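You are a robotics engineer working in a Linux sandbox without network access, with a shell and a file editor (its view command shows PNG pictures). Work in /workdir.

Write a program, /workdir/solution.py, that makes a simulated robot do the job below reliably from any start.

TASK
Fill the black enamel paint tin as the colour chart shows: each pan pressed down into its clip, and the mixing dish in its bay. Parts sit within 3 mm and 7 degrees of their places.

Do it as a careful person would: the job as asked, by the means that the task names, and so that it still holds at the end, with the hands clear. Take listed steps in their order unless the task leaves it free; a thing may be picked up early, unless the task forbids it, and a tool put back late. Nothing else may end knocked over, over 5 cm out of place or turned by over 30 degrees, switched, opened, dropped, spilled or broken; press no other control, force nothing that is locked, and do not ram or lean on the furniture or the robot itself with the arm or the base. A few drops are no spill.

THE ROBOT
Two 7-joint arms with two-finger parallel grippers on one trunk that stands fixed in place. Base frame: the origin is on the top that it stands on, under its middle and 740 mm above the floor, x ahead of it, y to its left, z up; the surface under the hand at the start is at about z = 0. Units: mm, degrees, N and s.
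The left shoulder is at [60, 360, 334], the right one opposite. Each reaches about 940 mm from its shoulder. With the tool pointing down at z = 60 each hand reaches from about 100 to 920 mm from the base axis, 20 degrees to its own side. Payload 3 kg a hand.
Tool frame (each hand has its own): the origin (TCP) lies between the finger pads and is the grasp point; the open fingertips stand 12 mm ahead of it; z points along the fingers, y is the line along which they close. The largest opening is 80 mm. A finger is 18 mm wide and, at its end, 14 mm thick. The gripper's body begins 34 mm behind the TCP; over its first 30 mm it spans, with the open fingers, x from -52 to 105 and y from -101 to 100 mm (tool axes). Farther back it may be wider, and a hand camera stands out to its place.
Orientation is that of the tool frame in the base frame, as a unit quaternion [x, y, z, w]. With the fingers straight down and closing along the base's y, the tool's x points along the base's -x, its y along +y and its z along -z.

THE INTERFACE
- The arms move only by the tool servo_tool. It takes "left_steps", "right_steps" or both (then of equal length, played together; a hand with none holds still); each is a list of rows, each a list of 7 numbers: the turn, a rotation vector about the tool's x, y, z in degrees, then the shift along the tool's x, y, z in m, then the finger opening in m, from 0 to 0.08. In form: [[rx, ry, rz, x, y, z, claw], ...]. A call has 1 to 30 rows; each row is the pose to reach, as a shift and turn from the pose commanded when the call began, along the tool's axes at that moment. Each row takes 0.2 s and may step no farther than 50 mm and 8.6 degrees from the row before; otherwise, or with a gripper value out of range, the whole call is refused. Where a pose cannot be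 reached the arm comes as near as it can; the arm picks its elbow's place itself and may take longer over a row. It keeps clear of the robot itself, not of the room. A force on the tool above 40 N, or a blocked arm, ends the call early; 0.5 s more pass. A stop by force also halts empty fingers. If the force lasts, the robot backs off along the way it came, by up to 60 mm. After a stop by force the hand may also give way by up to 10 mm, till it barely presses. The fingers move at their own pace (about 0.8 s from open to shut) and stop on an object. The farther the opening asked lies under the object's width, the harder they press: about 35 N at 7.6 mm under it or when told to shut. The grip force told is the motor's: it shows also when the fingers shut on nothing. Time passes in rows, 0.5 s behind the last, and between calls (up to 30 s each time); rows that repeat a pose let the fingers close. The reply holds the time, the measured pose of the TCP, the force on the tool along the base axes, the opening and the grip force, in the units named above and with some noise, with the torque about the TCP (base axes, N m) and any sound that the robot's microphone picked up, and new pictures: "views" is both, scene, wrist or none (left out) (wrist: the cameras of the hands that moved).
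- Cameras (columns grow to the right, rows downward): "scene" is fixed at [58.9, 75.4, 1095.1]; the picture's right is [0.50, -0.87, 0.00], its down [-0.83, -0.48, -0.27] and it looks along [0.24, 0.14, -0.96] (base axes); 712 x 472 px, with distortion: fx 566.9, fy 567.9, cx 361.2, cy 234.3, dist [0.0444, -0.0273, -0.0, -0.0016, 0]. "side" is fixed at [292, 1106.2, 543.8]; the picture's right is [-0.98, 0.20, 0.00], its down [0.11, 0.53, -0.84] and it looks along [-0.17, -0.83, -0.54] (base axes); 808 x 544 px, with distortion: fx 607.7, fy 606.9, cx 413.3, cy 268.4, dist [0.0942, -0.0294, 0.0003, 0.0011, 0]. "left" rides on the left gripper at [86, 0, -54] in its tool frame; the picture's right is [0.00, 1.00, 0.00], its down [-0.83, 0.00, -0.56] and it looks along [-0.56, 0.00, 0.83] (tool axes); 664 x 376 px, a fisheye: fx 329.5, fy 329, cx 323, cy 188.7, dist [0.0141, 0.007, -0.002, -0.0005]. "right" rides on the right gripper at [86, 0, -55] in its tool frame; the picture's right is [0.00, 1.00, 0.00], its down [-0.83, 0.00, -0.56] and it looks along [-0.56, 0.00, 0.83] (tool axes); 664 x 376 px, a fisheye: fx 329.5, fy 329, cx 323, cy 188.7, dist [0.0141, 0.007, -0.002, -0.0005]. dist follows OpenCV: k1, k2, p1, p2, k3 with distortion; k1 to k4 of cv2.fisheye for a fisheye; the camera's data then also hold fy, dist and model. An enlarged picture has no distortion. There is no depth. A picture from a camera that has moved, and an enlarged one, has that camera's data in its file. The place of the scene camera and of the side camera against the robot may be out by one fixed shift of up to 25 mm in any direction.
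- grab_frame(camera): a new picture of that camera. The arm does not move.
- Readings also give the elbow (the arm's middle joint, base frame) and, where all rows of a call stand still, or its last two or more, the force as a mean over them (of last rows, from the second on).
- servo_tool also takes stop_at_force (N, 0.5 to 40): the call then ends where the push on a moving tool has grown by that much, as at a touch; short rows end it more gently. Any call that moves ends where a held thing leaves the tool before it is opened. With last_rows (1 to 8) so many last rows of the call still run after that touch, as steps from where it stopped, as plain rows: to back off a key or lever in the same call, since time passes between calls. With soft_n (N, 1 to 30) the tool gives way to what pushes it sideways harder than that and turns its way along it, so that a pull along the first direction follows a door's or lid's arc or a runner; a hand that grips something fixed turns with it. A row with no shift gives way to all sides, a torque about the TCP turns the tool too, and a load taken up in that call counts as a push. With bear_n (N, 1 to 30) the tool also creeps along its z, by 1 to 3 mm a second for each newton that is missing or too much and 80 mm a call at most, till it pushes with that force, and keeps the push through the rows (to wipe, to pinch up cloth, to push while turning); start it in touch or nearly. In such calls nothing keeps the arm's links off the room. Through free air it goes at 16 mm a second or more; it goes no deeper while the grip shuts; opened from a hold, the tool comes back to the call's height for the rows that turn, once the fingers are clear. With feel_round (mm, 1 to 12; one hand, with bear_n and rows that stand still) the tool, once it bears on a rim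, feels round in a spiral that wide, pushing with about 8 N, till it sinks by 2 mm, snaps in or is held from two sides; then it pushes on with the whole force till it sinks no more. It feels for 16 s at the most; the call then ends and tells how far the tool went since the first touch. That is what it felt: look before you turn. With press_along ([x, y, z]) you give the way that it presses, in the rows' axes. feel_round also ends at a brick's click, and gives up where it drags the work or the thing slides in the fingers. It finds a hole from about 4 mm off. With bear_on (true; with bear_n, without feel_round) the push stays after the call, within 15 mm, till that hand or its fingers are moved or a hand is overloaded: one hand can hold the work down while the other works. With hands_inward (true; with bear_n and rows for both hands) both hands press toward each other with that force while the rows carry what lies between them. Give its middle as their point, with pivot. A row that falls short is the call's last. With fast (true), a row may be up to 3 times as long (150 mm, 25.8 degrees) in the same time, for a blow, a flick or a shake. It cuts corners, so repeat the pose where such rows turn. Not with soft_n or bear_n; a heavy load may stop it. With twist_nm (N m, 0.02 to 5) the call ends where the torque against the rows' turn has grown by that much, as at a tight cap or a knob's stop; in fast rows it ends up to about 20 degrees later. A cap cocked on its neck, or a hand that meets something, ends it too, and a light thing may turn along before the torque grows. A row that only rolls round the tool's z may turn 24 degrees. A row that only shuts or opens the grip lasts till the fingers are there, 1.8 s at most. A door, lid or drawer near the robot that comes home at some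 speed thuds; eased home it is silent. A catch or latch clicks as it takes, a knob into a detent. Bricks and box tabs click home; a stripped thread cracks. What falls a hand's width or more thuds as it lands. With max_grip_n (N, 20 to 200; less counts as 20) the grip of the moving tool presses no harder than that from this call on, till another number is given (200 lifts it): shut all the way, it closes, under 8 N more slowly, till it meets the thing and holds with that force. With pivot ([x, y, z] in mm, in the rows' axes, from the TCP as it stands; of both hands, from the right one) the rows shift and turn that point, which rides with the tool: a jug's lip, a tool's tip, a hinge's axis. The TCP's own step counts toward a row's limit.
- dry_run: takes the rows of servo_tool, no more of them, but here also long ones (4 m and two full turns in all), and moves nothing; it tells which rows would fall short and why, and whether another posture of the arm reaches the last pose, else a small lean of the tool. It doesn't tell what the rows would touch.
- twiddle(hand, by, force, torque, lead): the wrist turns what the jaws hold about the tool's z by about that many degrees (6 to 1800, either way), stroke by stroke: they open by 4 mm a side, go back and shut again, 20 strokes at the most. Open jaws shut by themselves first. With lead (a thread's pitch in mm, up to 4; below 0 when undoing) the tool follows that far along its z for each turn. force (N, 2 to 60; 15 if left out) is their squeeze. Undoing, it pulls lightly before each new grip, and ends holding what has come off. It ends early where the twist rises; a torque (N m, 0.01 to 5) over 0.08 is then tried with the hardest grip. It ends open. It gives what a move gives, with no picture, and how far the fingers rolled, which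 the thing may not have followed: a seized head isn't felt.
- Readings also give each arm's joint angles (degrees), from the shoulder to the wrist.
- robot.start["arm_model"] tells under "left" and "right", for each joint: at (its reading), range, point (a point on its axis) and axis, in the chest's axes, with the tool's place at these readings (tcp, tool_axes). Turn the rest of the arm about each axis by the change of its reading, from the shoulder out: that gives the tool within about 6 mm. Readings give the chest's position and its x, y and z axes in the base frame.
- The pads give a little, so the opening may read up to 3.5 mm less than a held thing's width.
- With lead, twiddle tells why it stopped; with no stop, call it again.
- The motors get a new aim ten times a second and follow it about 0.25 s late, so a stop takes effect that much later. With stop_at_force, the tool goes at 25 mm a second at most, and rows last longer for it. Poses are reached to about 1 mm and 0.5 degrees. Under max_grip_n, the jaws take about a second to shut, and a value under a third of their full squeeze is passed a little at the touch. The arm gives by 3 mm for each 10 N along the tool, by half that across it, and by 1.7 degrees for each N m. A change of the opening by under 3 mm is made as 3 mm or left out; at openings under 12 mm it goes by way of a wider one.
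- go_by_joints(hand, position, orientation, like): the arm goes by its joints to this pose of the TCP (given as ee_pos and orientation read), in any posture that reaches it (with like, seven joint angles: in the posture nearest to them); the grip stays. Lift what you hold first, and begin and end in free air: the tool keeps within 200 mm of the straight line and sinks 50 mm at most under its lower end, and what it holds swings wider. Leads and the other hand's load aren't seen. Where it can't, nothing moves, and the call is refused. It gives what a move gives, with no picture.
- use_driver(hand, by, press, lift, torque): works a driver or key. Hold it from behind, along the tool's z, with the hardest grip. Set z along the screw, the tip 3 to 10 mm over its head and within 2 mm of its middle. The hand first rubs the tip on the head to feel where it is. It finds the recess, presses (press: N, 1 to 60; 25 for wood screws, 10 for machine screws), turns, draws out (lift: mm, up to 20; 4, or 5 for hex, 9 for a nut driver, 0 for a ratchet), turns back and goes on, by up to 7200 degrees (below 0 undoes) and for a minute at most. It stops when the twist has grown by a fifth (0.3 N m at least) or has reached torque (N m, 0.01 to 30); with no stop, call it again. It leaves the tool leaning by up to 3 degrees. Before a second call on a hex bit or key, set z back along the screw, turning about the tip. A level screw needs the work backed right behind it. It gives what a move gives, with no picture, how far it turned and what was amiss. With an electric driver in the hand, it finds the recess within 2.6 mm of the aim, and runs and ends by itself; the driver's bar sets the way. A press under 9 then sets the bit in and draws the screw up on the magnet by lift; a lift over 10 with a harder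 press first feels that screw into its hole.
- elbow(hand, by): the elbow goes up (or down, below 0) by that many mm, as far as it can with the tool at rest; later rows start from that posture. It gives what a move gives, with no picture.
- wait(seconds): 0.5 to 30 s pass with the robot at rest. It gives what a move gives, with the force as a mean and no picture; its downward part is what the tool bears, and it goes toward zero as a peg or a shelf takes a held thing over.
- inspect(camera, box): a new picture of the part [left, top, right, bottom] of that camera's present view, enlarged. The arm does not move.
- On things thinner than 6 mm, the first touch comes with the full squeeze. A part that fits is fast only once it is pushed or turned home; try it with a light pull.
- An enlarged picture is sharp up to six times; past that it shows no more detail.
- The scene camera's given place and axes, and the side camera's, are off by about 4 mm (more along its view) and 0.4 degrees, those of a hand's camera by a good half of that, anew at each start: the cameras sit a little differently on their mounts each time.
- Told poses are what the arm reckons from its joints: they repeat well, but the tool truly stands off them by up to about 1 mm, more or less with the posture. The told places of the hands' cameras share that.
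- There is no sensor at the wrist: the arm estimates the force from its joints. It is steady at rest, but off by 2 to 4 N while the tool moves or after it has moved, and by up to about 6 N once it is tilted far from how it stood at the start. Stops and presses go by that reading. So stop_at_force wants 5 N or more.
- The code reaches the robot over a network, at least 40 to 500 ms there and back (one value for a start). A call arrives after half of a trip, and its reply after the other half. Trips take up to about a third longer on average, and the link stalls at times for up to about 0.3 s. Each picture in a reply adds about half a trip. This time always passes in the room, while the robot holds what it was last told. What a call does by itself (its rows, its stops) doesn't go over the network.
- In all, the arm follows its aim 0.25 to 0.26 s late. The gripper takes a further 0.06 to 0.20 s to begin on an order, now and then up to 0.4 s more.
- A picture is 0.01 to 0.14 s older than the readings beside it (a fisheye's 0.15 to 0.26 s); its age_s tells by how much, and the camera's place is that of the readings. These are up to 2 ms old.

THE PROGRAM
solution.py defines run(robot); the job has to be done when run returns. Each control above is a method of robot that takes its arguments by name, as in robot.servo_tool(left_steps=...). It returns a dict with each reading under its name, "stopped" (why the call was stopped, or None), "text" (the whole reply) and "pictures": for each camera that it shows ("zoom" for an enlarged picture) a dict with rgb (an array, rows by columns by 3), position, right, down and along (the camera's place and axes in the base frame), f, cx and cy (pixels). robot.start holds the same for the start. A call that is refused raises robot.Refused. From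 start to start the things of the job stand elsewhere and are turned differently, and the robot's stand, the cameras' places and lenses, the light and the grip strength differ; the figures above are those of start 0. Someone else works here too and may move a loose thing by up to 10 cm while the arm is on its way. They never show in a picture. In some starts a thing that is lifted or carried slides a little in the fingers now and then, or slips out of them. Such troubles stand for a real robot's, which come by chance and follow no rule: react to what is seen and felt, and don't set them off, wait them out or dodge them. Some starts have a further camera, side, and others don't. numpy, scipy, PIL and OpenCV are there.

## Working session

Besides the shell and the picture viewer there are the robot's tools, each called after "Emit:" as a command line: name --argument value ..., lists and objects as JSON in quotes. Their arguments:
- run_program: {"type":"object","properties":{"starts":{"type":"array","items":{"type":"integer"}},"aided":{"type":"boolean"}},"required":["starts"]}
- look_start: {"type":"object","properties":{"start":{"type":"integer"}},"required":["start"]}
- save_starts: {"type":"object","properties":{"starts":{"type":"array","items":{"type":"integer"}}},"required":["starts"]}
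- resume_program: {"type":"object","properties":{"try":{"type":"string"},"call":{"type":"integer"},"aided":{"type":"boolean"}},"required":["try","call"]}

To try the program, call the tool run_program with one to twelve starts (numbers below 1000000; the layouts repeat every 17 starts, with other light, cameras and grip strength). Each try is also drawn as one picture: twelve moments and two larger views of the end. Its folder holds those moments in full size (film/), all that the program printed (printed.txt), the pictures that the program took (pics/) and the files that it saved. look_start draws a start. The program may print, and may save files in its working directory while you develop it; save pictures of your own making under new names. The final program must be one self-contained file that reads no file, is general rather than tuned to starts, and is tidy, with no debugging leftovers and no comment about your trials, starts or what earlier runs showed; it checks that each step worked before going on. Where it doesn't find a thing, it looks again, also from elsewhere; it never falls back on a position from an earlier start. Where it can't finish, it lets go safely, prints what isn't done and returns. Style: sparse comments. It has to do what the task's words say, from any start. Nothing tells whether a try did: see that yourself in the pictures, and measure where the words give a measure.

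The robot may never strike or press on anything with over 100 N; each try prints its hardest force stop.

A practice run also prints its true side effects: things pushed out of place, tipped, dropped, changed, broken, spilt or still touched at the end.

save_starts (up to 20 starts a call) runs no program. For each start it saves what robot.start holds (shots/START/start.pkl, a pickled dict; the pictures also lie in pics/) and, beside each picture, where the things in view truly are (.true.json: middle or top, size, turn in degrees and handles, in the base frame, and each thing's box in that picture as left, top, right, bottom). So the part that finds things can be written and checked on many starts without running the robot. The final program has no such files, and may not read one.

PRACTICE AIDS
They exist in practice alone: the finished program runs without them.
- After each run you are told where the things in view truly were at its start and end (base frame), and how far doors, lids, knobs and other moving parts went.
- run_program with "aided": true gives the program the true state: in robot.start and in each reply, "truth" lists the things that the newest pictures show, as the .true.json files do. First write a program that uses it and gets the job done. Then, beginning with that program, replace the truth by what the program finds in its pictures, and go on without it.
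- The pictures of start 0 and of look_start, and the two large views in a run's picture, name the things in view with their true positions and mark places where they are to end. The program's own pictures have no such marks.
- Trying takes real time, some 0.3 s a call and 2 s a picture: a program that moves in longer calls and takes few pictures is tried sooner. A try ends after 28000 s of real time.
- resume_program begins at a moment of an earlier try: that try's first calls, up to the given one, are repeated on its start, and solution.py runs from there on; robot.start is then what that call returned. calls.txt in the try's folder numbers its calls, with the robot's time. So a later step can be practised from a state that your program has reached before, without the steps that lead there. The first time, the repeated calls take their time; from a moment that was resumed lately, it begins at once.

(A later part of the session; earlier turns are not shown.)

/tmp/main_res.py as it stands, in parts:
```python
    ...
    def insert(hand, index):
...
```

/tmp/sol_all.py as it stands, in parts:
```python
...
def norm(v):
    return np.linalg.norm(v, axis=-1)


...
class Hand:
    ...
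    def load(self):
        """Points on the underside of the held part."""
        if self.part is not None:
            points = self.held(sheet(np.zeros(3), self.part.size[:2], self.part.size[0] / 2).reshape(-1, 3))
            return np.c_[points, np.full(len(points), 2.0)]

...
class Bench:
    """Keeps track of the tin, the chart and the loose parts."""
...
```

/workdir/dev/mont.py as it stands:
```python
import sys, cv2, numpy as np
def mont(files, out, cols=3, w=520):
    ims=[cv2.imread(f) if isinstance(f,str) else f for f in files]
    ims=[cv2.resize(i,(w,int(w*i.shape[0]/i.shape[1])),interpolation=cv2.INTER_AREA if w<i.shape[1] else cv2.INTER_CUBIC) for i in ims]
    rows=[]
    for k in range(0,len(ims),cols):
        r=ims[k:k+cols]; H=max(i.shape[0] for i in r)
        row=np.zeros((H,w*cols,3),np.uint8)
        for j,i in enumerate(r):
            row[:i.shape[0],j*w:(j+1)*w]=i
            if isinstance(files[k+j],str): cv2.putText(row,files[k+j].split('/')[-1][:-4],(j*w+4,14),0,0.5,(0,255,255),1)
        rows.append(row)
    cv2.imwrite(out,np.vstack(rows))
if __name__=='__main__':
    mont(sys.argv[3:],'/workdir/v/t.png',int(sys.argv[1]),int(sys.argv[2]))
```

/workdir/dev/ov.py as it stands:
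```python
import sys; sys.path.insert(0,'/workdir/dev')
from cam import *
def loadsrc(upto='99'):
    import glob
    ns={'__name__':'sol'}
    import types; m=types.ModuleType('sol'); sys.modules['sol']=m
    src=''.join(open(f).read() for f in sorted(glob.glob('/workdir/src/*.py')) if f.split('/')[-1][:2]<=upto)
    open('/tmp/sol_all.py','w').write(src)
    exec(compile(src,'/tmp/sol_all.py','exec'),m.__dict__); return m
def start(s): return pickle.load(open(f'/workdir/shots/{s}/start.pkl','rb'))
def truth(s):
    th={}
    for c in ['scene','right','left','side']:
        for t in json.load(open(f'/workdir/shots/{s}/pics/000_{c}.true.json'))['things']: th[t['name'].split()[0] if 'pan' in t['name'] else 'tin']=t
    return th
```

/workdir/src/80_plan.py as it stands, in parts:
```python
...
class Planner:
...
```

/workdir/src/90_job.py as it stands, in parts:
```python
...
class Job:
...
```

Emit:
run_program --starts '[0,1,2,3,4,5,6,7,10,13]'

```text
start 0: the program crashed; ended at 811 s after 496 calls; force stops 0; side effects: none; picture: runs/024_start0/film.png
truly, at the start (base frame, mm): black enamel paint tin middle [301.0, 264.0, 11.0], turned -97.0 degrees; lemon watercolour pan middle [371.0, 437.0, 6.0], turned -129.0 degrees; orange watercolour pan middle [387.0, 541.0, 6.0], turned 117.0 degrees; scarlet watercolour pan middle [348.0, 63.0, 12.0], turned -91.0 degrees; rose watercolour pan middle [382.0, 592.0, 6.0], turned -86.0 degrees; violet watercolour pan middle [226.0, -80.0, 12.0], turned -26.0 degrees; cobalt watercolour pan middle [174.0, -173.0, 6.0], turned -64.0 degrees; sky watercolour pan middle [448.0, 95.0, 6.0], turned -129.0 degrees; teal watercolour pan middle [108.0, 605.0, 6.0], turned -154.0 degrees; lime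 watercolour pan middle [236.0, 562.0, 12.0], turned -33.0 degrees; forest watercolour pan middle [537.0, -60.0, 6.0], turned -81.0 degrees; ochre watercolour pan middle [258.0, 679.0, 6.0], turned 36.0 degrees; sienna watercolour pan middle [422.0, 441.0, 6.0], turned -78.0 degrees; maroon watercolour pan middle [83.0, -21.0, 6.0], turned -144.0 degrees; grey watercolour pan middle [229.0, 507.0, 12.0], turned -160.0 degrees; black watercolour pan middle [270.0, -196.0, 6.0], turned -174.0 degrees
truly, at the end (base frame, mm): black enamel paint tin middle [301.0, 264.0, 11.0], turned -98.0 degrees; lemon watercolour pan middle [371.0, 437.0, 6.0], turned -129.0 degrees; orange watercolour pan middle [387.0, 541.0, 6.0], turned 117.0 degrees; scarlet watercolour pan middle [334.0, 324.0, 14.0], turned 82.0 degrees; rose watercolour pan middle [382.0, 592.0, 6.0], turned -86.0 degrees; violet watercolour pan middle [166.0, 223.0, 10.0], turned -64.0 degrees; cobalt watercolour pan middle [174.0, -173.0, 6.0], turned -64.0 degrees; sky watercolour pan middle [448.0, 95.0, 6.0], turned -129.0 degrees; teal watercolour pan middle [108.0, 605.0, 6.0], turned -154.0 degrees; lime watercolour pan middle [236.0, 562.0, 12.0], turned -33.0 degrees; forest watercolour pan middle [480.0, -71.0, 6.0], turned -46.0 degrees; ochre watercolour pan middle [258.0, 679.0, 6.0], turned 36.0 degrees; sienna watercolour pan middle [422.0, 441.0, 6.0], turned -78.0 degrees; maroon watercolour pan middle [83.0, -21.0, 6.0], turned -144.0 degrees; grey watercolour pan middle [229.0, 507.0, 12.0], turned -160.0 degrees; black watercolour pan middle [270.0, -196.0, 6.0], turned -174.0 degrees
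earch(np.linspace(spot, source, int(norm(spot - source) / 120) + 2))
    ~~~~~~~~~~~~^^^^^^^^^^^^^^^^^^^^^^^^^^^^^^^^^^^^^^^^^^^^^^^^^^^^^^^^^^^^^^^
  File "solution.py", line 1280, in search
    self.examine(spot)
    ~~~~~~~~~~~~^^^^^^
  File "solution.py", line 1242, in examine
    for score, shape, pose in find_blocks(views, shapes, spot, 280, self.may_lie) if len(views) > 1]
                              ~~~~~~~~~~~^^^^^^^^^^^^^^^^^^^^^^^^^^^^^^^^^^^^^^^^
  File "solution.py", line 692, in find_blocks
    for score, pose in shape.search(views, centre * [1, 1, 0] + (level + shape.size[2]) * UP, size, 1.0,
                       ~~~~~~~~~~~~^^^^^^^^^^^^^^^^^^^^^^^^^^^^^^^^^^^^^^^^^^^^^^^^^^^^^^^^^^^^^^^^^^^^^
                                    range(0, 180, 4), 0.38)]
                                    ^^^^^^^^^^^^^^^^^^^^^^^
  File "solution.py", line 461, in search
    spectrum = fft.fft2(tensor.astype(np.complex64), (side, side))
    return fn(*args, **kwargs)
    return fftn(x, s, axes, norm, overwrite_x, workers, plan=plan)
    return _execute_nD('fftn', _pocketfft.fftn, x, s=s, axes=axes, norm=norm,
                       overwrite_x=overwrite_x, workers=workers, plan=plan)
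    return pocketfft_func(x, s=s, axes=axes, norm=norm,
                          overwrite_x=overwrite_x, workers=workers, plan=plan)
    shape, axes = _init_nd_shape_and_axes(tmp, s, axes)
                  ~~~~~~~~~~~~~~~~~~~~~~~^^^^^^^^^^^^^^
    raise ValueError("axes exceeds dimensionality of input")
ValueError: axes exceeds dimensionality of input

start 1: the program ran to its end; ended at 1702 s after 988 calls; force stops 0; side effects: none; picture: runs/024_start1/film.png
truly, at the start (base frame, mm): black enamel paint tin middle [310.0, 163.0, 11.0], turned -87.0 degrees; lemon watercolour pan middle [239.0, 487.0, 12.0], turned 144.0 degrees; orange watercolour pan middle [325.0, 447.0, 6.0], turned -82.0 degrees; scarlet watercolour pan middle [324.0, -33.0, 12.0], turned 146.0 degrees; rose watercolour pan middle [387.0, 419.0, 6.0], turned 94.0 degrees; violet watercolour pan middle [338.0, -261.0, 6.0], turned -116.0 degrees; cobalt watercolour pan middle [260.0, -268.0, 6.0], turned 32.0 degrees; sky watercolour pan middle [538.0, -36.0, 6.0], turned -130.0 degrees; teal watercolour pan middle [359.0, 569.0, 6.0], turned -137.0 degrees; lime watercolour pan middle [177.0, 396.0, 12.0], turned -26.0 degrees; forest watercolour pan middle [232.0, -128.0, 12.0], turned 17.0 degrees; ochre watercolour pan middle [236.0, 435.0, 12.0], turned -61.0 degrees; sienna watercolour pan middle [335.0, 403.0, 6.0], turned 79.0 degrees; maroon watercolour pan middle [122.0, 54.0, 6.0], turned -56.0 degrees; grey watercolour pan middle [196.0, 240.0, 6.0], turned -109.0 degrees; black watercolour pan middle [158.0, -205.0, 6.0], turned -12.0 degrees
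truly, at the end (base frame, mm): black enamel paint tin middle [310.0, 163.0, 11.0], turned -87.0 degrees; lemon watercolour pan middle [239.0, 487.0, 12.0], turned 144.0 degrees; orange watercolour pan middle [325.0, 447.0, 6.0], turned -82.0 degrees; scarlet watercolour pan middle [332.0, 227.0, 14.0], turned -87.0 degrees; rose watercolour pan middle [387.0, 419.0, 6.0], turned 94.0 degrees; violet watercolour pan middle [338.0, -261.0, 6.0], turned -116.0 degrees; cobalt watercolour pan middle [260.0, -268.0, 6.0], turned 32.0 degrees; sky watercolour pan middle [337.0, 137.0, 14.0], turned 93.0 degrees; teal watercolour pan middle [338.0, 115.0, 14.0], turned 93.0 degrees; lime watercolour pan middle [177.0, 396.0, 12.0], turned -26.0 degrees; forest watercolour pan middle [281.0, 247.0, 14.0], turned -87.0 degrees; ochre watercolour pan middle [236.0, 435.0, 12.0], turned -61.0 degrees; sienna watercolour pan middle [283.0, 203.0, 14.0], turned -87.0 degrees; maroon watercolour pan middle [122.0, 54.0, 6.0], turned -56.0 degrees; grey watercolour pan middle [196.0, 240.0, 6.0], turned -109.0 degrees; black watercolour pan middle [158.0, -205.0, 6.0], turned -12.0 degrees
chosen ['teal', 'scarlet', 'forest', 'sienna', 'sky', 'dish']
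doubt set() missing []

start 2: the program ran to its end; ended at 1371 s after 861 calls; force stops 0; side effects: none; picture: runs/024_start2/film.png
truly, at the start (base frame, mm): black enamel paint tin middle [273.0, 160.0, 11.0], turned -89.0 degrees; lemon watercolour pan middle [401.0, 548.0, 6.0], turned 1.0 degrees; orange watercolour pan middle [76.0, 468.0, 6.0], turned -76.0 degrees; scarlet watercolour pan middle [263.0, -131.0, 12.0], turned 26.0 degrees; rose watercolour pan middle [236.0, 499.0, 12.0], turned -103.0 degrees; violet watercolour pan middle [84.0, 104.0, 6.0], turned -73.0 degrees; cobalt watercolour pan middle [288.0, -55.0, 12.0], turned 151.0 degrees; sky watercolour pan middle [246.0, -23.0, 12.0], turned -95.0 degrees; teal watercolour pan middle [158.0, 102.0, 6.0], turned 9.0 degrees; lime watercolour pan middle [408.0, 342.0, 6.0], turned -137.0 degrees; forest watercolour pan middle [79.0, 36.0, 6.0], turned 87.0 degrees; ochre watercolour pan middle [113.0, 237.0, 6.0], turned -6.0 degrees; sienna watercolour pan middle [408.0, 400.0, 6.0], turned -10.0 degrees; maroon watercolour pan middle [180.0, -224.0, 6.0], turned -166.0 degrees; grey watercolour pan middle [305.0, 568.0, 6.0], turned -79.0 degrees; black watercolour pan middle [85.0, -49.0, 6.0], turned -37.0 degrees
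truly, at the end (base frame, mm): black enamel paint tin middle [274.0, 162.0, 11.0], turned -89.0 degrees; lemon watercolour pan middle [401.0, 548.0, 6.0], turned 1.0 degrees; orange watercolour pan middle [76.0, 468.0, 6.0], turned -76.0 degrees; scarlet watercolour pan middle [297.0, 226.0, 14.0], turned -89.0 degrees; rose watercolour pan middle [236.0, 499.0, 12.0], turned -103.0 degrees; violet watercolour pan middle [299.0, 181.0, 14.0], turned 91.0 degrees; cobalt watercolour pan middle [299.0, 158.0, 14.0], turned -89.0 degrees; sky watercolour pan middle [300.0, 136.0, 14.0], turned 91.0 degrees; teal watercolour pan middle [158.0, 102.0, 6.0], turned 9.0 degrees; lime watercolour pan middle [408.0, 342.0, 6.0], turned -137.0 degrees; forest watercolour pan middle [79.0, 36.0, 6.0], turned 87.0 degrees; ochre watercolour pan middle [113.0, 237.0, 6.0], turned -6.0 degrees; sienna watercolour pan middle [408.0, 400.0, 6.0], turned -10.0 degrees; maroon watercolour pan middle [180.0, -224.0, 6.0], turned -166.0 degrees; grey watercolour pan middle [305.0, 568.0, 6.0], turned -79.0 degrees; black watercolour pan middle [85.0, -49.0, 6.0], turned -37.0 degrees
chosen ['sky', 'scarlet', 'white', 'violet', 'cobalt', 'dish']
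doubt set() missing []

start 3: the program ran to its end; ended at 1580 s after 850 calls; force stops 1, the hardest at 40 N; side effects: none; picture: runs/024_start3/film.png
truly, at the start (base frame, mm): black enamel paint tin middle [314.0, 67.0, 11.0], turned -168.0 degrees; lemon watercolour pan middle [449.0, 229.0, 6.0], turned -123.0 degrees; orange watercolour pan middle [441.0, 460.0, 6.0], turned -3.0 degrees; scarlet watercolour pan middle [315.0, -328.0, 6.0], turned -34.0 degrees; rose watercolour pan middle [513.0, 351.0, 6.0], turned -62.0 degrees; violet watercolour pan middle [440.0, -179.0, 6.0], turned 8.0 degrees; cobalt watercolour pan middle [404.0, -318.0, 6.0], turned -113.0 degrees; sky watercolour pan middle [296.0, -238.0, 12.0], turned -29.0 degrees; teal watercolour pan middle [251.0, 334.0, 12.0], turned 70.0 degrees; lime watercolour pan middle [164.0, 442.0, 6.0], turned -43.0 degrees; forest watercolour pan middle [293.0, -161.0, 12.0], turned -167.0 degrees; ochre watercolour pan middle [265.0, 489.0, 6.0], turned 80.0 degrees; sienna watercolour pan middle [351.0, 348.0, 12.0], turned -10.0 degrees; maroon watercolour pan middle [108.0, -103.0, 6.0], turned -152.0 degrees; grey watercolour pan middle [189.0, 387.0, 6.0], turned 140.0 degrees; black watercolour pan middle [169.0, -69.0, 6.0], turned 42.0 degrees
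truly, at the end (base frame, mm): black enamel paint tin middle [315.0, 64.0, 11.0], turned -168.0 degrees; lemon watercolour pan middle [449.0, 229.0, 6.0], turned -123.0 degrees; orange watercolour pan middle [404.0, 58.0, 14.0], turned 12.0 degrees; scarlet watercolour pan middle [315.0, -328.0, 6.0], turned -34.0 degrees; rose watercolour pan middle [360.0, 49.0, 14.0], turned 12.0 degrees; violet watercolour pan middle [440.0, -179.0, 6.0], turned 8.0 degrees; cobalt watercolour pan middle [404.0, -318.0, 6.0], turned -113.0 degrees; sky watercolour pan middle [295.0, 34.0, 14.0], turned -168.0 degrees; teal watercolour pan middle [251.0, 334.0, 12.0], turned 70.0 degrees; lime watercolour pan middle [164.0, 442.0, 6.0], turned -43.0 degrees; forest watercolour pan middle [293.0, -161.0, 12.0], turned -167.0 degrees; ochre watercolour pan middle [265.0, 489.0, 6.0], turned 80.0 degrees; sienna watercolour pan middle [350.0, 98.0, 14.0], turned 12.0 degrees; maroon watercolour pan middle [108.0, -103.0, 6.0], turned -152.0 degrees; grey watercolour pan middle [189.0, 387.0, 6.0], turned 140.0 degrees; black watercolour pan middle [283.0, 83.0, 14.0], turned -168.0 degrees
chosen ['rose', 'black', 'sky', 'orange', 'sienna', 'dish']
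doubt set() missing []

start 4: the program ran to its end; ended at 1407 s after 847 calls; force stops 0; side effects: none; picture: runs/024_start4/film.png
truly, at the start (base frame, mm): black enamel paint tin middle [363.0, 17.0, 11.0], turned 7.0 degrees; lemon watercolour pan middle [477.0, 325.0, 6.0], turned 1.0 degrees; orange watercolour pan middle [110.0, 222.0, 6.0], turned -52.0 degrees; scarlet watercolour pan middle [310.0, -278.0, 12.0], turned 83.0 degrees; rose watercolour pan middle [397.0, 467.0, 6.0], turned 24.0 degrees; violet watercolour pan middle [369.0, -392.0, 6.0], turned 174.0 degrees; cobalt watercolour pan middle [243.0, -180.0, 12.0], turned -93.0 degrees; sky watercolour pan middle [469.0, -130.0, 6.0], turned -107.0 degrees; teal watercolour pan middle [317.0, 238.0, 12.0], turned -179.0 degrees; lime watercolour pan middle [264.0, 344.0, 12.0], turned -45.0 degrees; forest watercolour pan middle [178.0, -153.0, 6.0], turned 6.0 degrees; ochre watercolour pan middle [423.0, 312.0, 6.0], turned -150.0 degrees; sienna watercolour pan middle [410.0, 387.0, 6.0], turned -40.0 degrees; maroon watercolour pan middle [319.0, -229.0, 12.0], turned 17.0 degrees; grey watercolour pan middle [250.0, 492.0, 6.0], turned 81.0 degrees; black watercolour pan middle [147.0, 145.0, 6.0], turned -111.0 degrees
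truly, at the end (base frame, mm): black enamel paint tin middle [363.0, 18.0, 11.0], turned 7.0 degrees; lemon watercolour pan middle [252.0, 30.0, 14.0], turned -174.0 degrees; orange watercolour pan middle [110.0, 222.0, 6.0], turned -52.0 degrees; scarlet watercolour pan middle [279.0, -170.0, 12.0], turned -45.0 degrees; rose watercolour pan middle [397.0, 467.0, 6.0], turned 24.0 degrees; violet watercolour pan middle [369.0, -392.0, 6.0], turned 174.0 degrees; cobalt watercolour pan middle [364.0, 43.0, 14.0], turned -173.0 degrees; sky watercolour pan middle [469.0, -130.0, 6.0], turned -107.0 degrees; teal watercolour pan middle [408.0, 48.0, 14.0], turned 6.0 degrees; lime watercolour pan middle [300.0, 324.0, 12.0], turned 1.0 degrees; forest watercolour pan middle [178.0, -153.0, 6.0], turned 6.0 degrees; ochre watercolour pan middle [423.0, 312.0, 6.0], turned -150.0 degrees; sienna watercolour pan middle [410.0, 387.0, 6.0], turned -40.0 degrees; maroon watercolour pan middle [319.0, -229.0, 12.0], turned 17.0 degrees; grey watercolour pan middle [250.0, 492.0, 6.0], turned 81.0 degrees; black watercolour pan middle [147.0, 145.0, 6.0], turned -111.0 degrees
chosen ['lemon', 'scarlet', 'lime', 'cobalt', 'teal', 'dish']
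doubt set() missing ['scarlet', 'lime']

start 5: the program ran to its end; ended at 1205 s after 819 calls; force stops 0; side effects: none; picture: runs/024_start5/film.png
truly, at the start (base frame, mm): black enamel paint tin middle [307.0, 157.0, 11.0], turned -85.0 degrees; lemon watercolour pan middle [460.0, 550.0, 6.0], turned 39.0 degrees; orange watercolour pan middle [169.0, 29.0, 6.0], turned 165.0 degrees; scarlet watercolour pan middle [25.0, -151.0, 6.0], turned -169.0 degrees; rose watercolour pan middle [404.0, 591.0, 6.0], turned 164.0 degrees; violet watercolour pan middle [297.0, -129.0, 12.0], turned 177.0 degrees; cobalt watercolour pan middle [288.0, -29.0, 12.0], turned 144.0 degrees; sky watercolour pan middle [221.0, -271.0, 6.0], turned -91.0 degrees; teal watercolour pan middle [180.0, 543.0, 6.0], turned -143.0 degrees; lime watercolour pan middle [435.0, 368.0, 6.0], turned 114.0 degrees; forest watercolour pan middle [467.0, -22.0, 6.0], turned 158.0 degrees; ochre watercolour pan middle [447.0, 425.0, 6.0], turned 40.0 degrees; sienna watercolour pan middle [329.0, 353.0, 12.0], turned 160.0 degrees; maroon watercolour pan middle [475.0, -232.0, 6.0], turned -44.0 degrees; grey watercolour pan middle [185.0, 314.0, 6.0], turned 167.0 degrees; black watercolour pan middle [177.0, -226.0, 6.0], turned -78.0 degrees
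truly, at the end (base frame, mm): black enamel paint tin middle [307.0, 158.0, 11.0], turned -85.0 degrees; lemon watercolour pan middle [460.0, 550.0, 6.0], turned 39.0 degrees; orange watercolour pan middle [324.0, 246.0, 14.0], turned -85.0 degrees; scarlet watercolour pan middle [25.0, -151.0, 6.0], turned -169.0 degrees; rose watercolour pan middle [404.0, 591.0, 6.0], turned 164.0 degrees; violet watercolour pan middle [297.0, -129.0, 12.0], turned 177.0 degrees; cobalt watercolour pan middle [332.0, 156.0, 14.0], turned -85.0 degrees; sky watercolour pan middle [334.0, 134.0, 14.0], turned 95.0 degrees; teal watercolour pan middle [180.0, 543.0, 6.0], turned -143.0 degrees; lime watercolour pan middle [435.0, 368.0, 6.0], turned 114.0 degrees; forest watercolour pan middle [274.0, 242.0, 14.0], turned 95.0 degrees; ochre watercolour pan middle [447.0, 425.0, 6.0], turned 40.0 degrees; sienna watercolour pan middle [329.0, 353.0, 12.0], turned 160.0 degrees; maroon watercolour pan middle [280.0, 175.0, 14.0], turned -85.0 degrees; grey watercolour pan middle [185.0, 314.0, 6.0], turned 167.0 degrees; black watercolour pan middle [177.0, -226.0, 6.0], turned -78.0 degrees
chosen ['forest', 'maroon', 'cobalt', 'sky', 'orange', 'dish']
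doubt set() missing []

start 6: the program ran to its end; ended at 1004 s after 659 calls; force stops 1, the hardest at 40 N; side effects: none; picture: runs/024_start6/film.png
truly, at the start (base frame, mm): black enamel paint tin middle [300.0, 202.0, 11.0], turned 165.0 degrees; lemon watercolour pan middle [406.0, 564.0, 6.0], turned 149.0 degrees; orange watercolour pan middle [419.0, 501.0, 6.0], turned 90.0 degrees; scarlet watercolour pan middle [283.0, -100.0, 12.0], turned 1.0 degrees; rose watercolour pan middle [339.0, 548.0, 6.0], turned -84.0 degrees; violet watercolour pan middle [252.0, -155.0, 12.0], turned 35.0 degrees; cobalt watercolour pan middle [362.0, -269.0, 6.0], turned -171.0 degrees; sky watercolour pan middle [158.0, -244.0, 6.0], turned -176.0 degrees; teal watercolour pan middle [249.0, 563.0, 6.0], turned 5.0 degrees; lime watercolour pan middle [121.0, 519.0, 6.0], turned 52.0 degrees; forest watercolour pan middle [181.0, -101.0, 6.0], turned 177.0 degrees; ochre watercolour pan middle [290.0, 500.0, 12.0], turned -165.0 degrees; sienna watercolour pan middle [419.0, 387.0, 6.0], turned -124.0 degrees; maroon watercolour pan middle [95.0, -145.0, 6.0], turned -156.0 degrees; grey watercolour pan middle [477.0, 303.0, 6.0], turned 20.0 degrees; black watercolour pan middle [467.0, 58.0, 6.0], turned 66.0 degrees
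truly, at the end (base frame, mm): black enamel paint tin middle [300.0, 202.0, 11.0], turned 165.0 degrees; lemon watercolour pan middle [406.0, 564.0, 6.0], turned 149.0 degrees; orange watercolour pan middle [376.0, 155.0, 14.0], turned -15.0 degrees; scarlet watercolour pan middle [355.0, 161.0, 14.0], turned -15.0 degrees; rose watercolour pan middle [333.0, 167.0, 14.0], turned -15.0 degrees; violet watercolour pan middle [252.0, -155.0, 12.0], turned 35.0 degrees; cobalt watercolour pan middle [362.0, -269.0, 6.0], turned -171.0 degrees; sky watercolour pan middle [158.0, -244.0, 6.0], turned -176.0 degrees; teal watercolour pan middle [249.0, 563.0, 6.0], turned 5.0 degrees; lime watercolour pan middle [121.0, 519.0, 6.0], turned 52.0 degrees; forest watercolour pan middle [389.0, 204.0, 14.0], turned 165.0 degrees; ochre watercolour pan middle [290.0, 500.0, 12.0], turned -165.0 degrees; sienna watercolour pan middle [346.0, 216.0, 14.0], turned 165.0 degrees; maroon watercolour pan middle [95.0, -145.0, 6.0], turned -156.0 degrees; grey watercolour pan middle [477.0, 303.0, 6.0], turned 20.0 degrees; black watercolour pan middle [466.0, 56.0, 6.0], turned 62.0 degrees
chosen ['scarlet', 'sienna', 'rose', 'forest', 'orange', 'dish']
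doubt set() missing []

start 7: the program ran to its end; ended at 1389 s after 951 calls; force stops 0; side effects: none; picture: runs/024_start7/film.png
truly, at the start (base frame, mm): black enamel paint tin middle [214.0, -2.0, 11.0], turned 9.0 degrees; lemon watercolour pan middle [368.0, 274.0, 6.0], turned 128.0 degrees; orange watercolour pan middle [240.0, 410.0, 12.0], turned -83.0 degrees; scarlet watercolour pan middle [436.0, -52.0, 6.0], turned 173.0 degrees; rose watercolour pan middle [296.0, 286.0, 12.0], turned -118.0 degrees; violet watercolour pan middle [425.0, 10.0, 6.0], turned -39.0 degrees; cobalt watercolour pan middle [269.0, -127.0, 12.0], turned 122.0 degrees; sky watercolour pan middle [46.0, -152.0, 6.0], turned 24.0 degrees; teal watercolour pan middle [368.0, 375.0, 6.0], turned 72.0 degrees; lime watercolour pan middle [354.0, 199.0, 6.0], turned 86.0 degrees; forest watercolour pan middle [400.0, -334.0, 6.0], turned -7.0 degrees; ochre watercolour pan middle [390.0, 87.0, 6.0], turned 145.0 degrees; sienna watercolour pan middle [383.0, 148.0, 6.0], turned 90.0 degrees; maroon watercolour pan middle [172.0, -119.0, 6.0], turned -91.0 degrees; grey watercolour pan middle [296.0, 382.0, 12.0], turned -159.0 degrees; black watercolour pan middle [381.0, -184.0, 12.0], turned -113.0 degrees
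truly, at the end (base frame, mm): black enamel paint tin middle [213.0, 2.0, 11.0], turned 11.0 degrees; lemon watercolour pan middle [368.0, 274.0, 6.0], turned 128.0 degrees; orange watercolour pan middle [240.0, 410.0, 12.0], turned -83.0 degrees; scarlet watercolour pan middle [436.0, -52.0, 6.0], turned 173.0 degrees; rose watercolour pan middle [296.0, 286.0, 12.0], turned -118.0 degrees; violet watercolour pan middle [190.0, 23.0, 14.0], turned 11.0 degrees; cobalt watercolour pan middle [269.0, -127.0, 12.0], turned 122.0 degrees; sky watercolour pan middle [46.0, -152.0, 6.0], turned 24.0 degrees; teal watercolour pan middle [256.0, 37.0, 14.0], turned 11.0 degrees; lime watercolour pan middle [112.0, -44.0, 14.0], turned 11.0 degrees; forest watercolour pan middle [400.0, -334.0, 6.0], turned -7.0 degrees; ochre watercolour pan middle [156.0, -35.0, 14.0], turned 11.0 degrees; sienna watercolour pan middle [178.0, -30.0, 14.0], turned -169.0 degrees; maroon watercolour pan middle [172.0, -119.0, 6.0], turned -91.0 degrees; grey watercolour pan middle [296.0, 382.0, 12.0], turned -159.0 degrees; black watercolour pan middle [381.0, -184.0, 12.0], turned -113.0 degrees
chosen ['teal', 'lime', 'violet', 'sienna', 'ochre', 'dish']
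doubt set() missing []

start 10: the program ran to its end; ended at 947 s after 593 calls; force stops 0; side effects: none; picture: runs/024_start10/film.png
truly, at the start (base frame, mm): black enamel paint tin middle [296.0, 261.0, 11.0], turned -94.0 degrees; lemon watercolour pan middle [447.0, 469.0, 6.0], turned 104.0 degrees; orange watercolour pan middle [437.0, 591.0, 6.0], turned 45.0 degrees; scarlet watercolour pan middle [497.0, 94.0, 6.0], turned -66.0 degrees; rose watercolour pan middle [186.0, 605.0, 6.0], turned 114.0 degrees; violet watercolour pan middle [305.0, -187.0, 6.0], turned 157.0 degrees; cobalt watercolour pan middle [196.0, -145.0, 6.0], turned -36.0 degrees; sky watercolour pan middle [184.0, 205.0, 6.0], turned -21.0 degrees; teal watercolour pan middle [313.0, 550.0, 12.0], turned -118.0 degrees; lime watercolour pan middle [248.0, 570.0, 12.0], turned 8.0 degrees; forest watercolour pan middle [90.0, -41.0, 6.0], turned 35.0 degrees; ochre watercolour pan middle [294.0, 475.0, 12.0], turned 83.0 degrees; sienna watercolour pan middle [360.0, 571.0, 6.0], turned -1.0 degrees; maroon watercolour pan middle [462.0, -70.0, 6.0], turned 158.0 degrees; grey watercolour pan middle [284.0, 675.0, 6.0], turned 83.0 degrees; black watercolour pan middle [257.0, -127.0, 6.0], turned -159.0 degrees
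truly, at the end (base frame, mm): black enamel paint tin middle [296.0, 260.0, 11.0], turned -94.0 degrees; lemon watercolour pan middle [447.0, 469.0, 6.0], turned 104.0 degrees; orange watercolour pan middle [437.0, 591.0, 6.0], turned 45.0 degrees; scarlet watercolour pan middle [497.0, 94.0, 6.0], turned -66.0 degrees; rose watercolour pan middle [186.0, 605.0, 6.0], turned 114.0 degrees; violet watercolour pan middle [305.0, -187.0, 6.0], turned 157.0 degrees; cobalt watercolour pan middle [196.0, -145.0, 6.0], turned -36.0 degrees; sky watercolour pan middle [319.0, 233.0, 14.0], turned 86.0 degrees; teal watercolour pan middle [313.0, 550.0, 12.0], turned -118.0 degrees; lime watercolour pan middle [248.0, 570.0, 12.0], turned 8.0 degrees; forest watercolour pan middle [90.0, -41.0, 6.0], turned 35.0 degrees; ochre watercolour pan middle [294.0, 475.0, 12.0], turned 83.0 degrees; sienna watercolour pan middle [360.0, 571.0, 6.0], turned -1.0 degrees; maroon watercolour pan middle [272.0, 280.0, 14.0], turned 86.0 degrees; grey watercolour pan middle [284.0, 675.0, 6.0], turned 83.0 degrees; black watercolour pan middle [257.0, -127.0, 6.0], turned -159.0 degrees
chosen ['sky', 'maroon', 'dish']
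doubt set() missing []

start 13: the program ran to its end; ended at 1320 s after 787 calls; force stops 0; side effects: none; picture: runs/024_start13/film.png
truly, at the start (base frame, mm): black enamel paint tin middle [280.0, 147.0, 11.0], turned -90.0 degrees; lemon watercolour pan middle [372.0, 324.0, 6.0], turned -160.0 degrees; orange watercolour pan middle [384.0, 468.0, 6.0], turned 99.0 degrees; scarlet watercolour pan middle [91.0, -122.0, 6.0], turned -175.0 degrees; rose watercolour pan middle [244.0, 410.0, 12.0], turned -31.0 degrees; violet watercolour pan middle [389.0, -266.0, 6.0], turned 125.0 degrees; cobalt watercolour pan middle [303.0, -108.0, 12.0], turned 72.0 degrees; sky watercolour pan middle [179.0, -264.0, 6.0], turned 170.0 degrees; teal watercolour pan middle [260.0, 573.0, 6.0], turned -101.0 degrees; lime watercolour pan middle [435.0, 373.0, 6.0], turned 171.0 degrees; forest watercolour pan middle [256.0, -25.0, 12.0], turned -8.0 degrees; ochre watercolour pan middle [331.0, 549.0, 6.0], turned 9.0 degrees; sienna watercolour pan middle [107.0, 214.0, 6.0], turned 99.0 degrees; maroon watercolour pan middle [247.0, -133.0, 12.0], turned 0.0 degrees; grey watercolour pan middle [255.0, 351.0, 12.0], turned -64.0 degrees; black watercolour pan middle [73.0, -178.0, 6.0], turned -148.0 degrees
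truly, at the end (base frame, mm): black enamel paint tin middle [285.0, 147.0, 11.0], turned -92.0 degrees; lemon watercolour pan middle [314.0, 254.0, 14.0], turned 88.0 degrees; orange watercolour pan middle [384.0, 468.0, 6.0], turned 99.0 degrees; scarlet watercolour pan middle [91.0, -122.0, 6.0], turned -175.0 degrees; rose watercolour pan middle [244.0, 410.0, 12.0], turned -31.0 degrees; violet watercolour pan middle [311.0, 165.0, 14.0], turned 88.0 degrees; cobalt watercolour pan middle [310.0, 142.0, 14.0], turned 88.0 degrees; sky watercolour pan middle [179.0, -264.0, 6.0], turned 170.0 degrees; teal watercolour pan middle [260.0, 573.0, 6.0], turned -101.0 degrees; lime watercolour pan middle [435.0, 373.0, 6.0], turned 171.0 degrees; forest watercolour pan middle [151.0, -88.0, 15.0], turned 166.0 degrees; ochre watercolour pan middle [331.0, 549.0, 6.0], turned 9.0 degrees; sienna watercolour pan middle [107.0, 214.0, 6.0], turned 99.0 degrees; maroon watercolour pan middle [261.0, 167.0, 14.0], turned -92.0 degrees; grey watercolour pan middle [255.0, 351.0, 12.0], turned -64.0 degrees; black watercolour pan middle [73.0, -178.0, 6.0], turned -148.0 degrees
chosen ['cobalt', 'lemon', 'maroon', 'forest', 'violet', 'dish']
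doubt set() missing ['forest']
```

```bash
cd /workdir
tail -3 /tmp/bash_jobs.1000/3628780acaee/stdout; python3 - <<'E'
import sys; sys.path.insert(0,'dev')
from kv import *
S=loadsrc('70')
for s in (0,9):
    d=pickle.load(open(f'/workdir/benches/new{s}.pkl','rb')); th=np.array([t['centre'] for t in truth(s).values()])
    print([(p.round().tolist(),c is not None and c.round(2).tolist()) for p,R,c in d['loose'] if S.norm(th-p).min()>20])
E
```

```text
2 46 17 17 stray [] white 0.79 gap 0.11 margin 0.05 {}
20 44 17 17 stray [] white 0.89 gap 0.07 margin 0.09 {}
3 42 17 17 stray [] white 0.83 gap 0.08 margin 0.08 {}
[([348.0, -334.0, 0.0], [0.87, 0.87, 0.86]), ([124.0, 157.0, 0.0], [0.84, 0.83, 0.82]), ([372.0, -24.0, 6.0], False)]
[([348.0, -337.0, 0.0], [0.87, 0.86, 0.86]), ([254.0, -185.0, 0.0], False), ([400.0, 22.0, 6.0], [0.82, 0.83, 0.82])]
```

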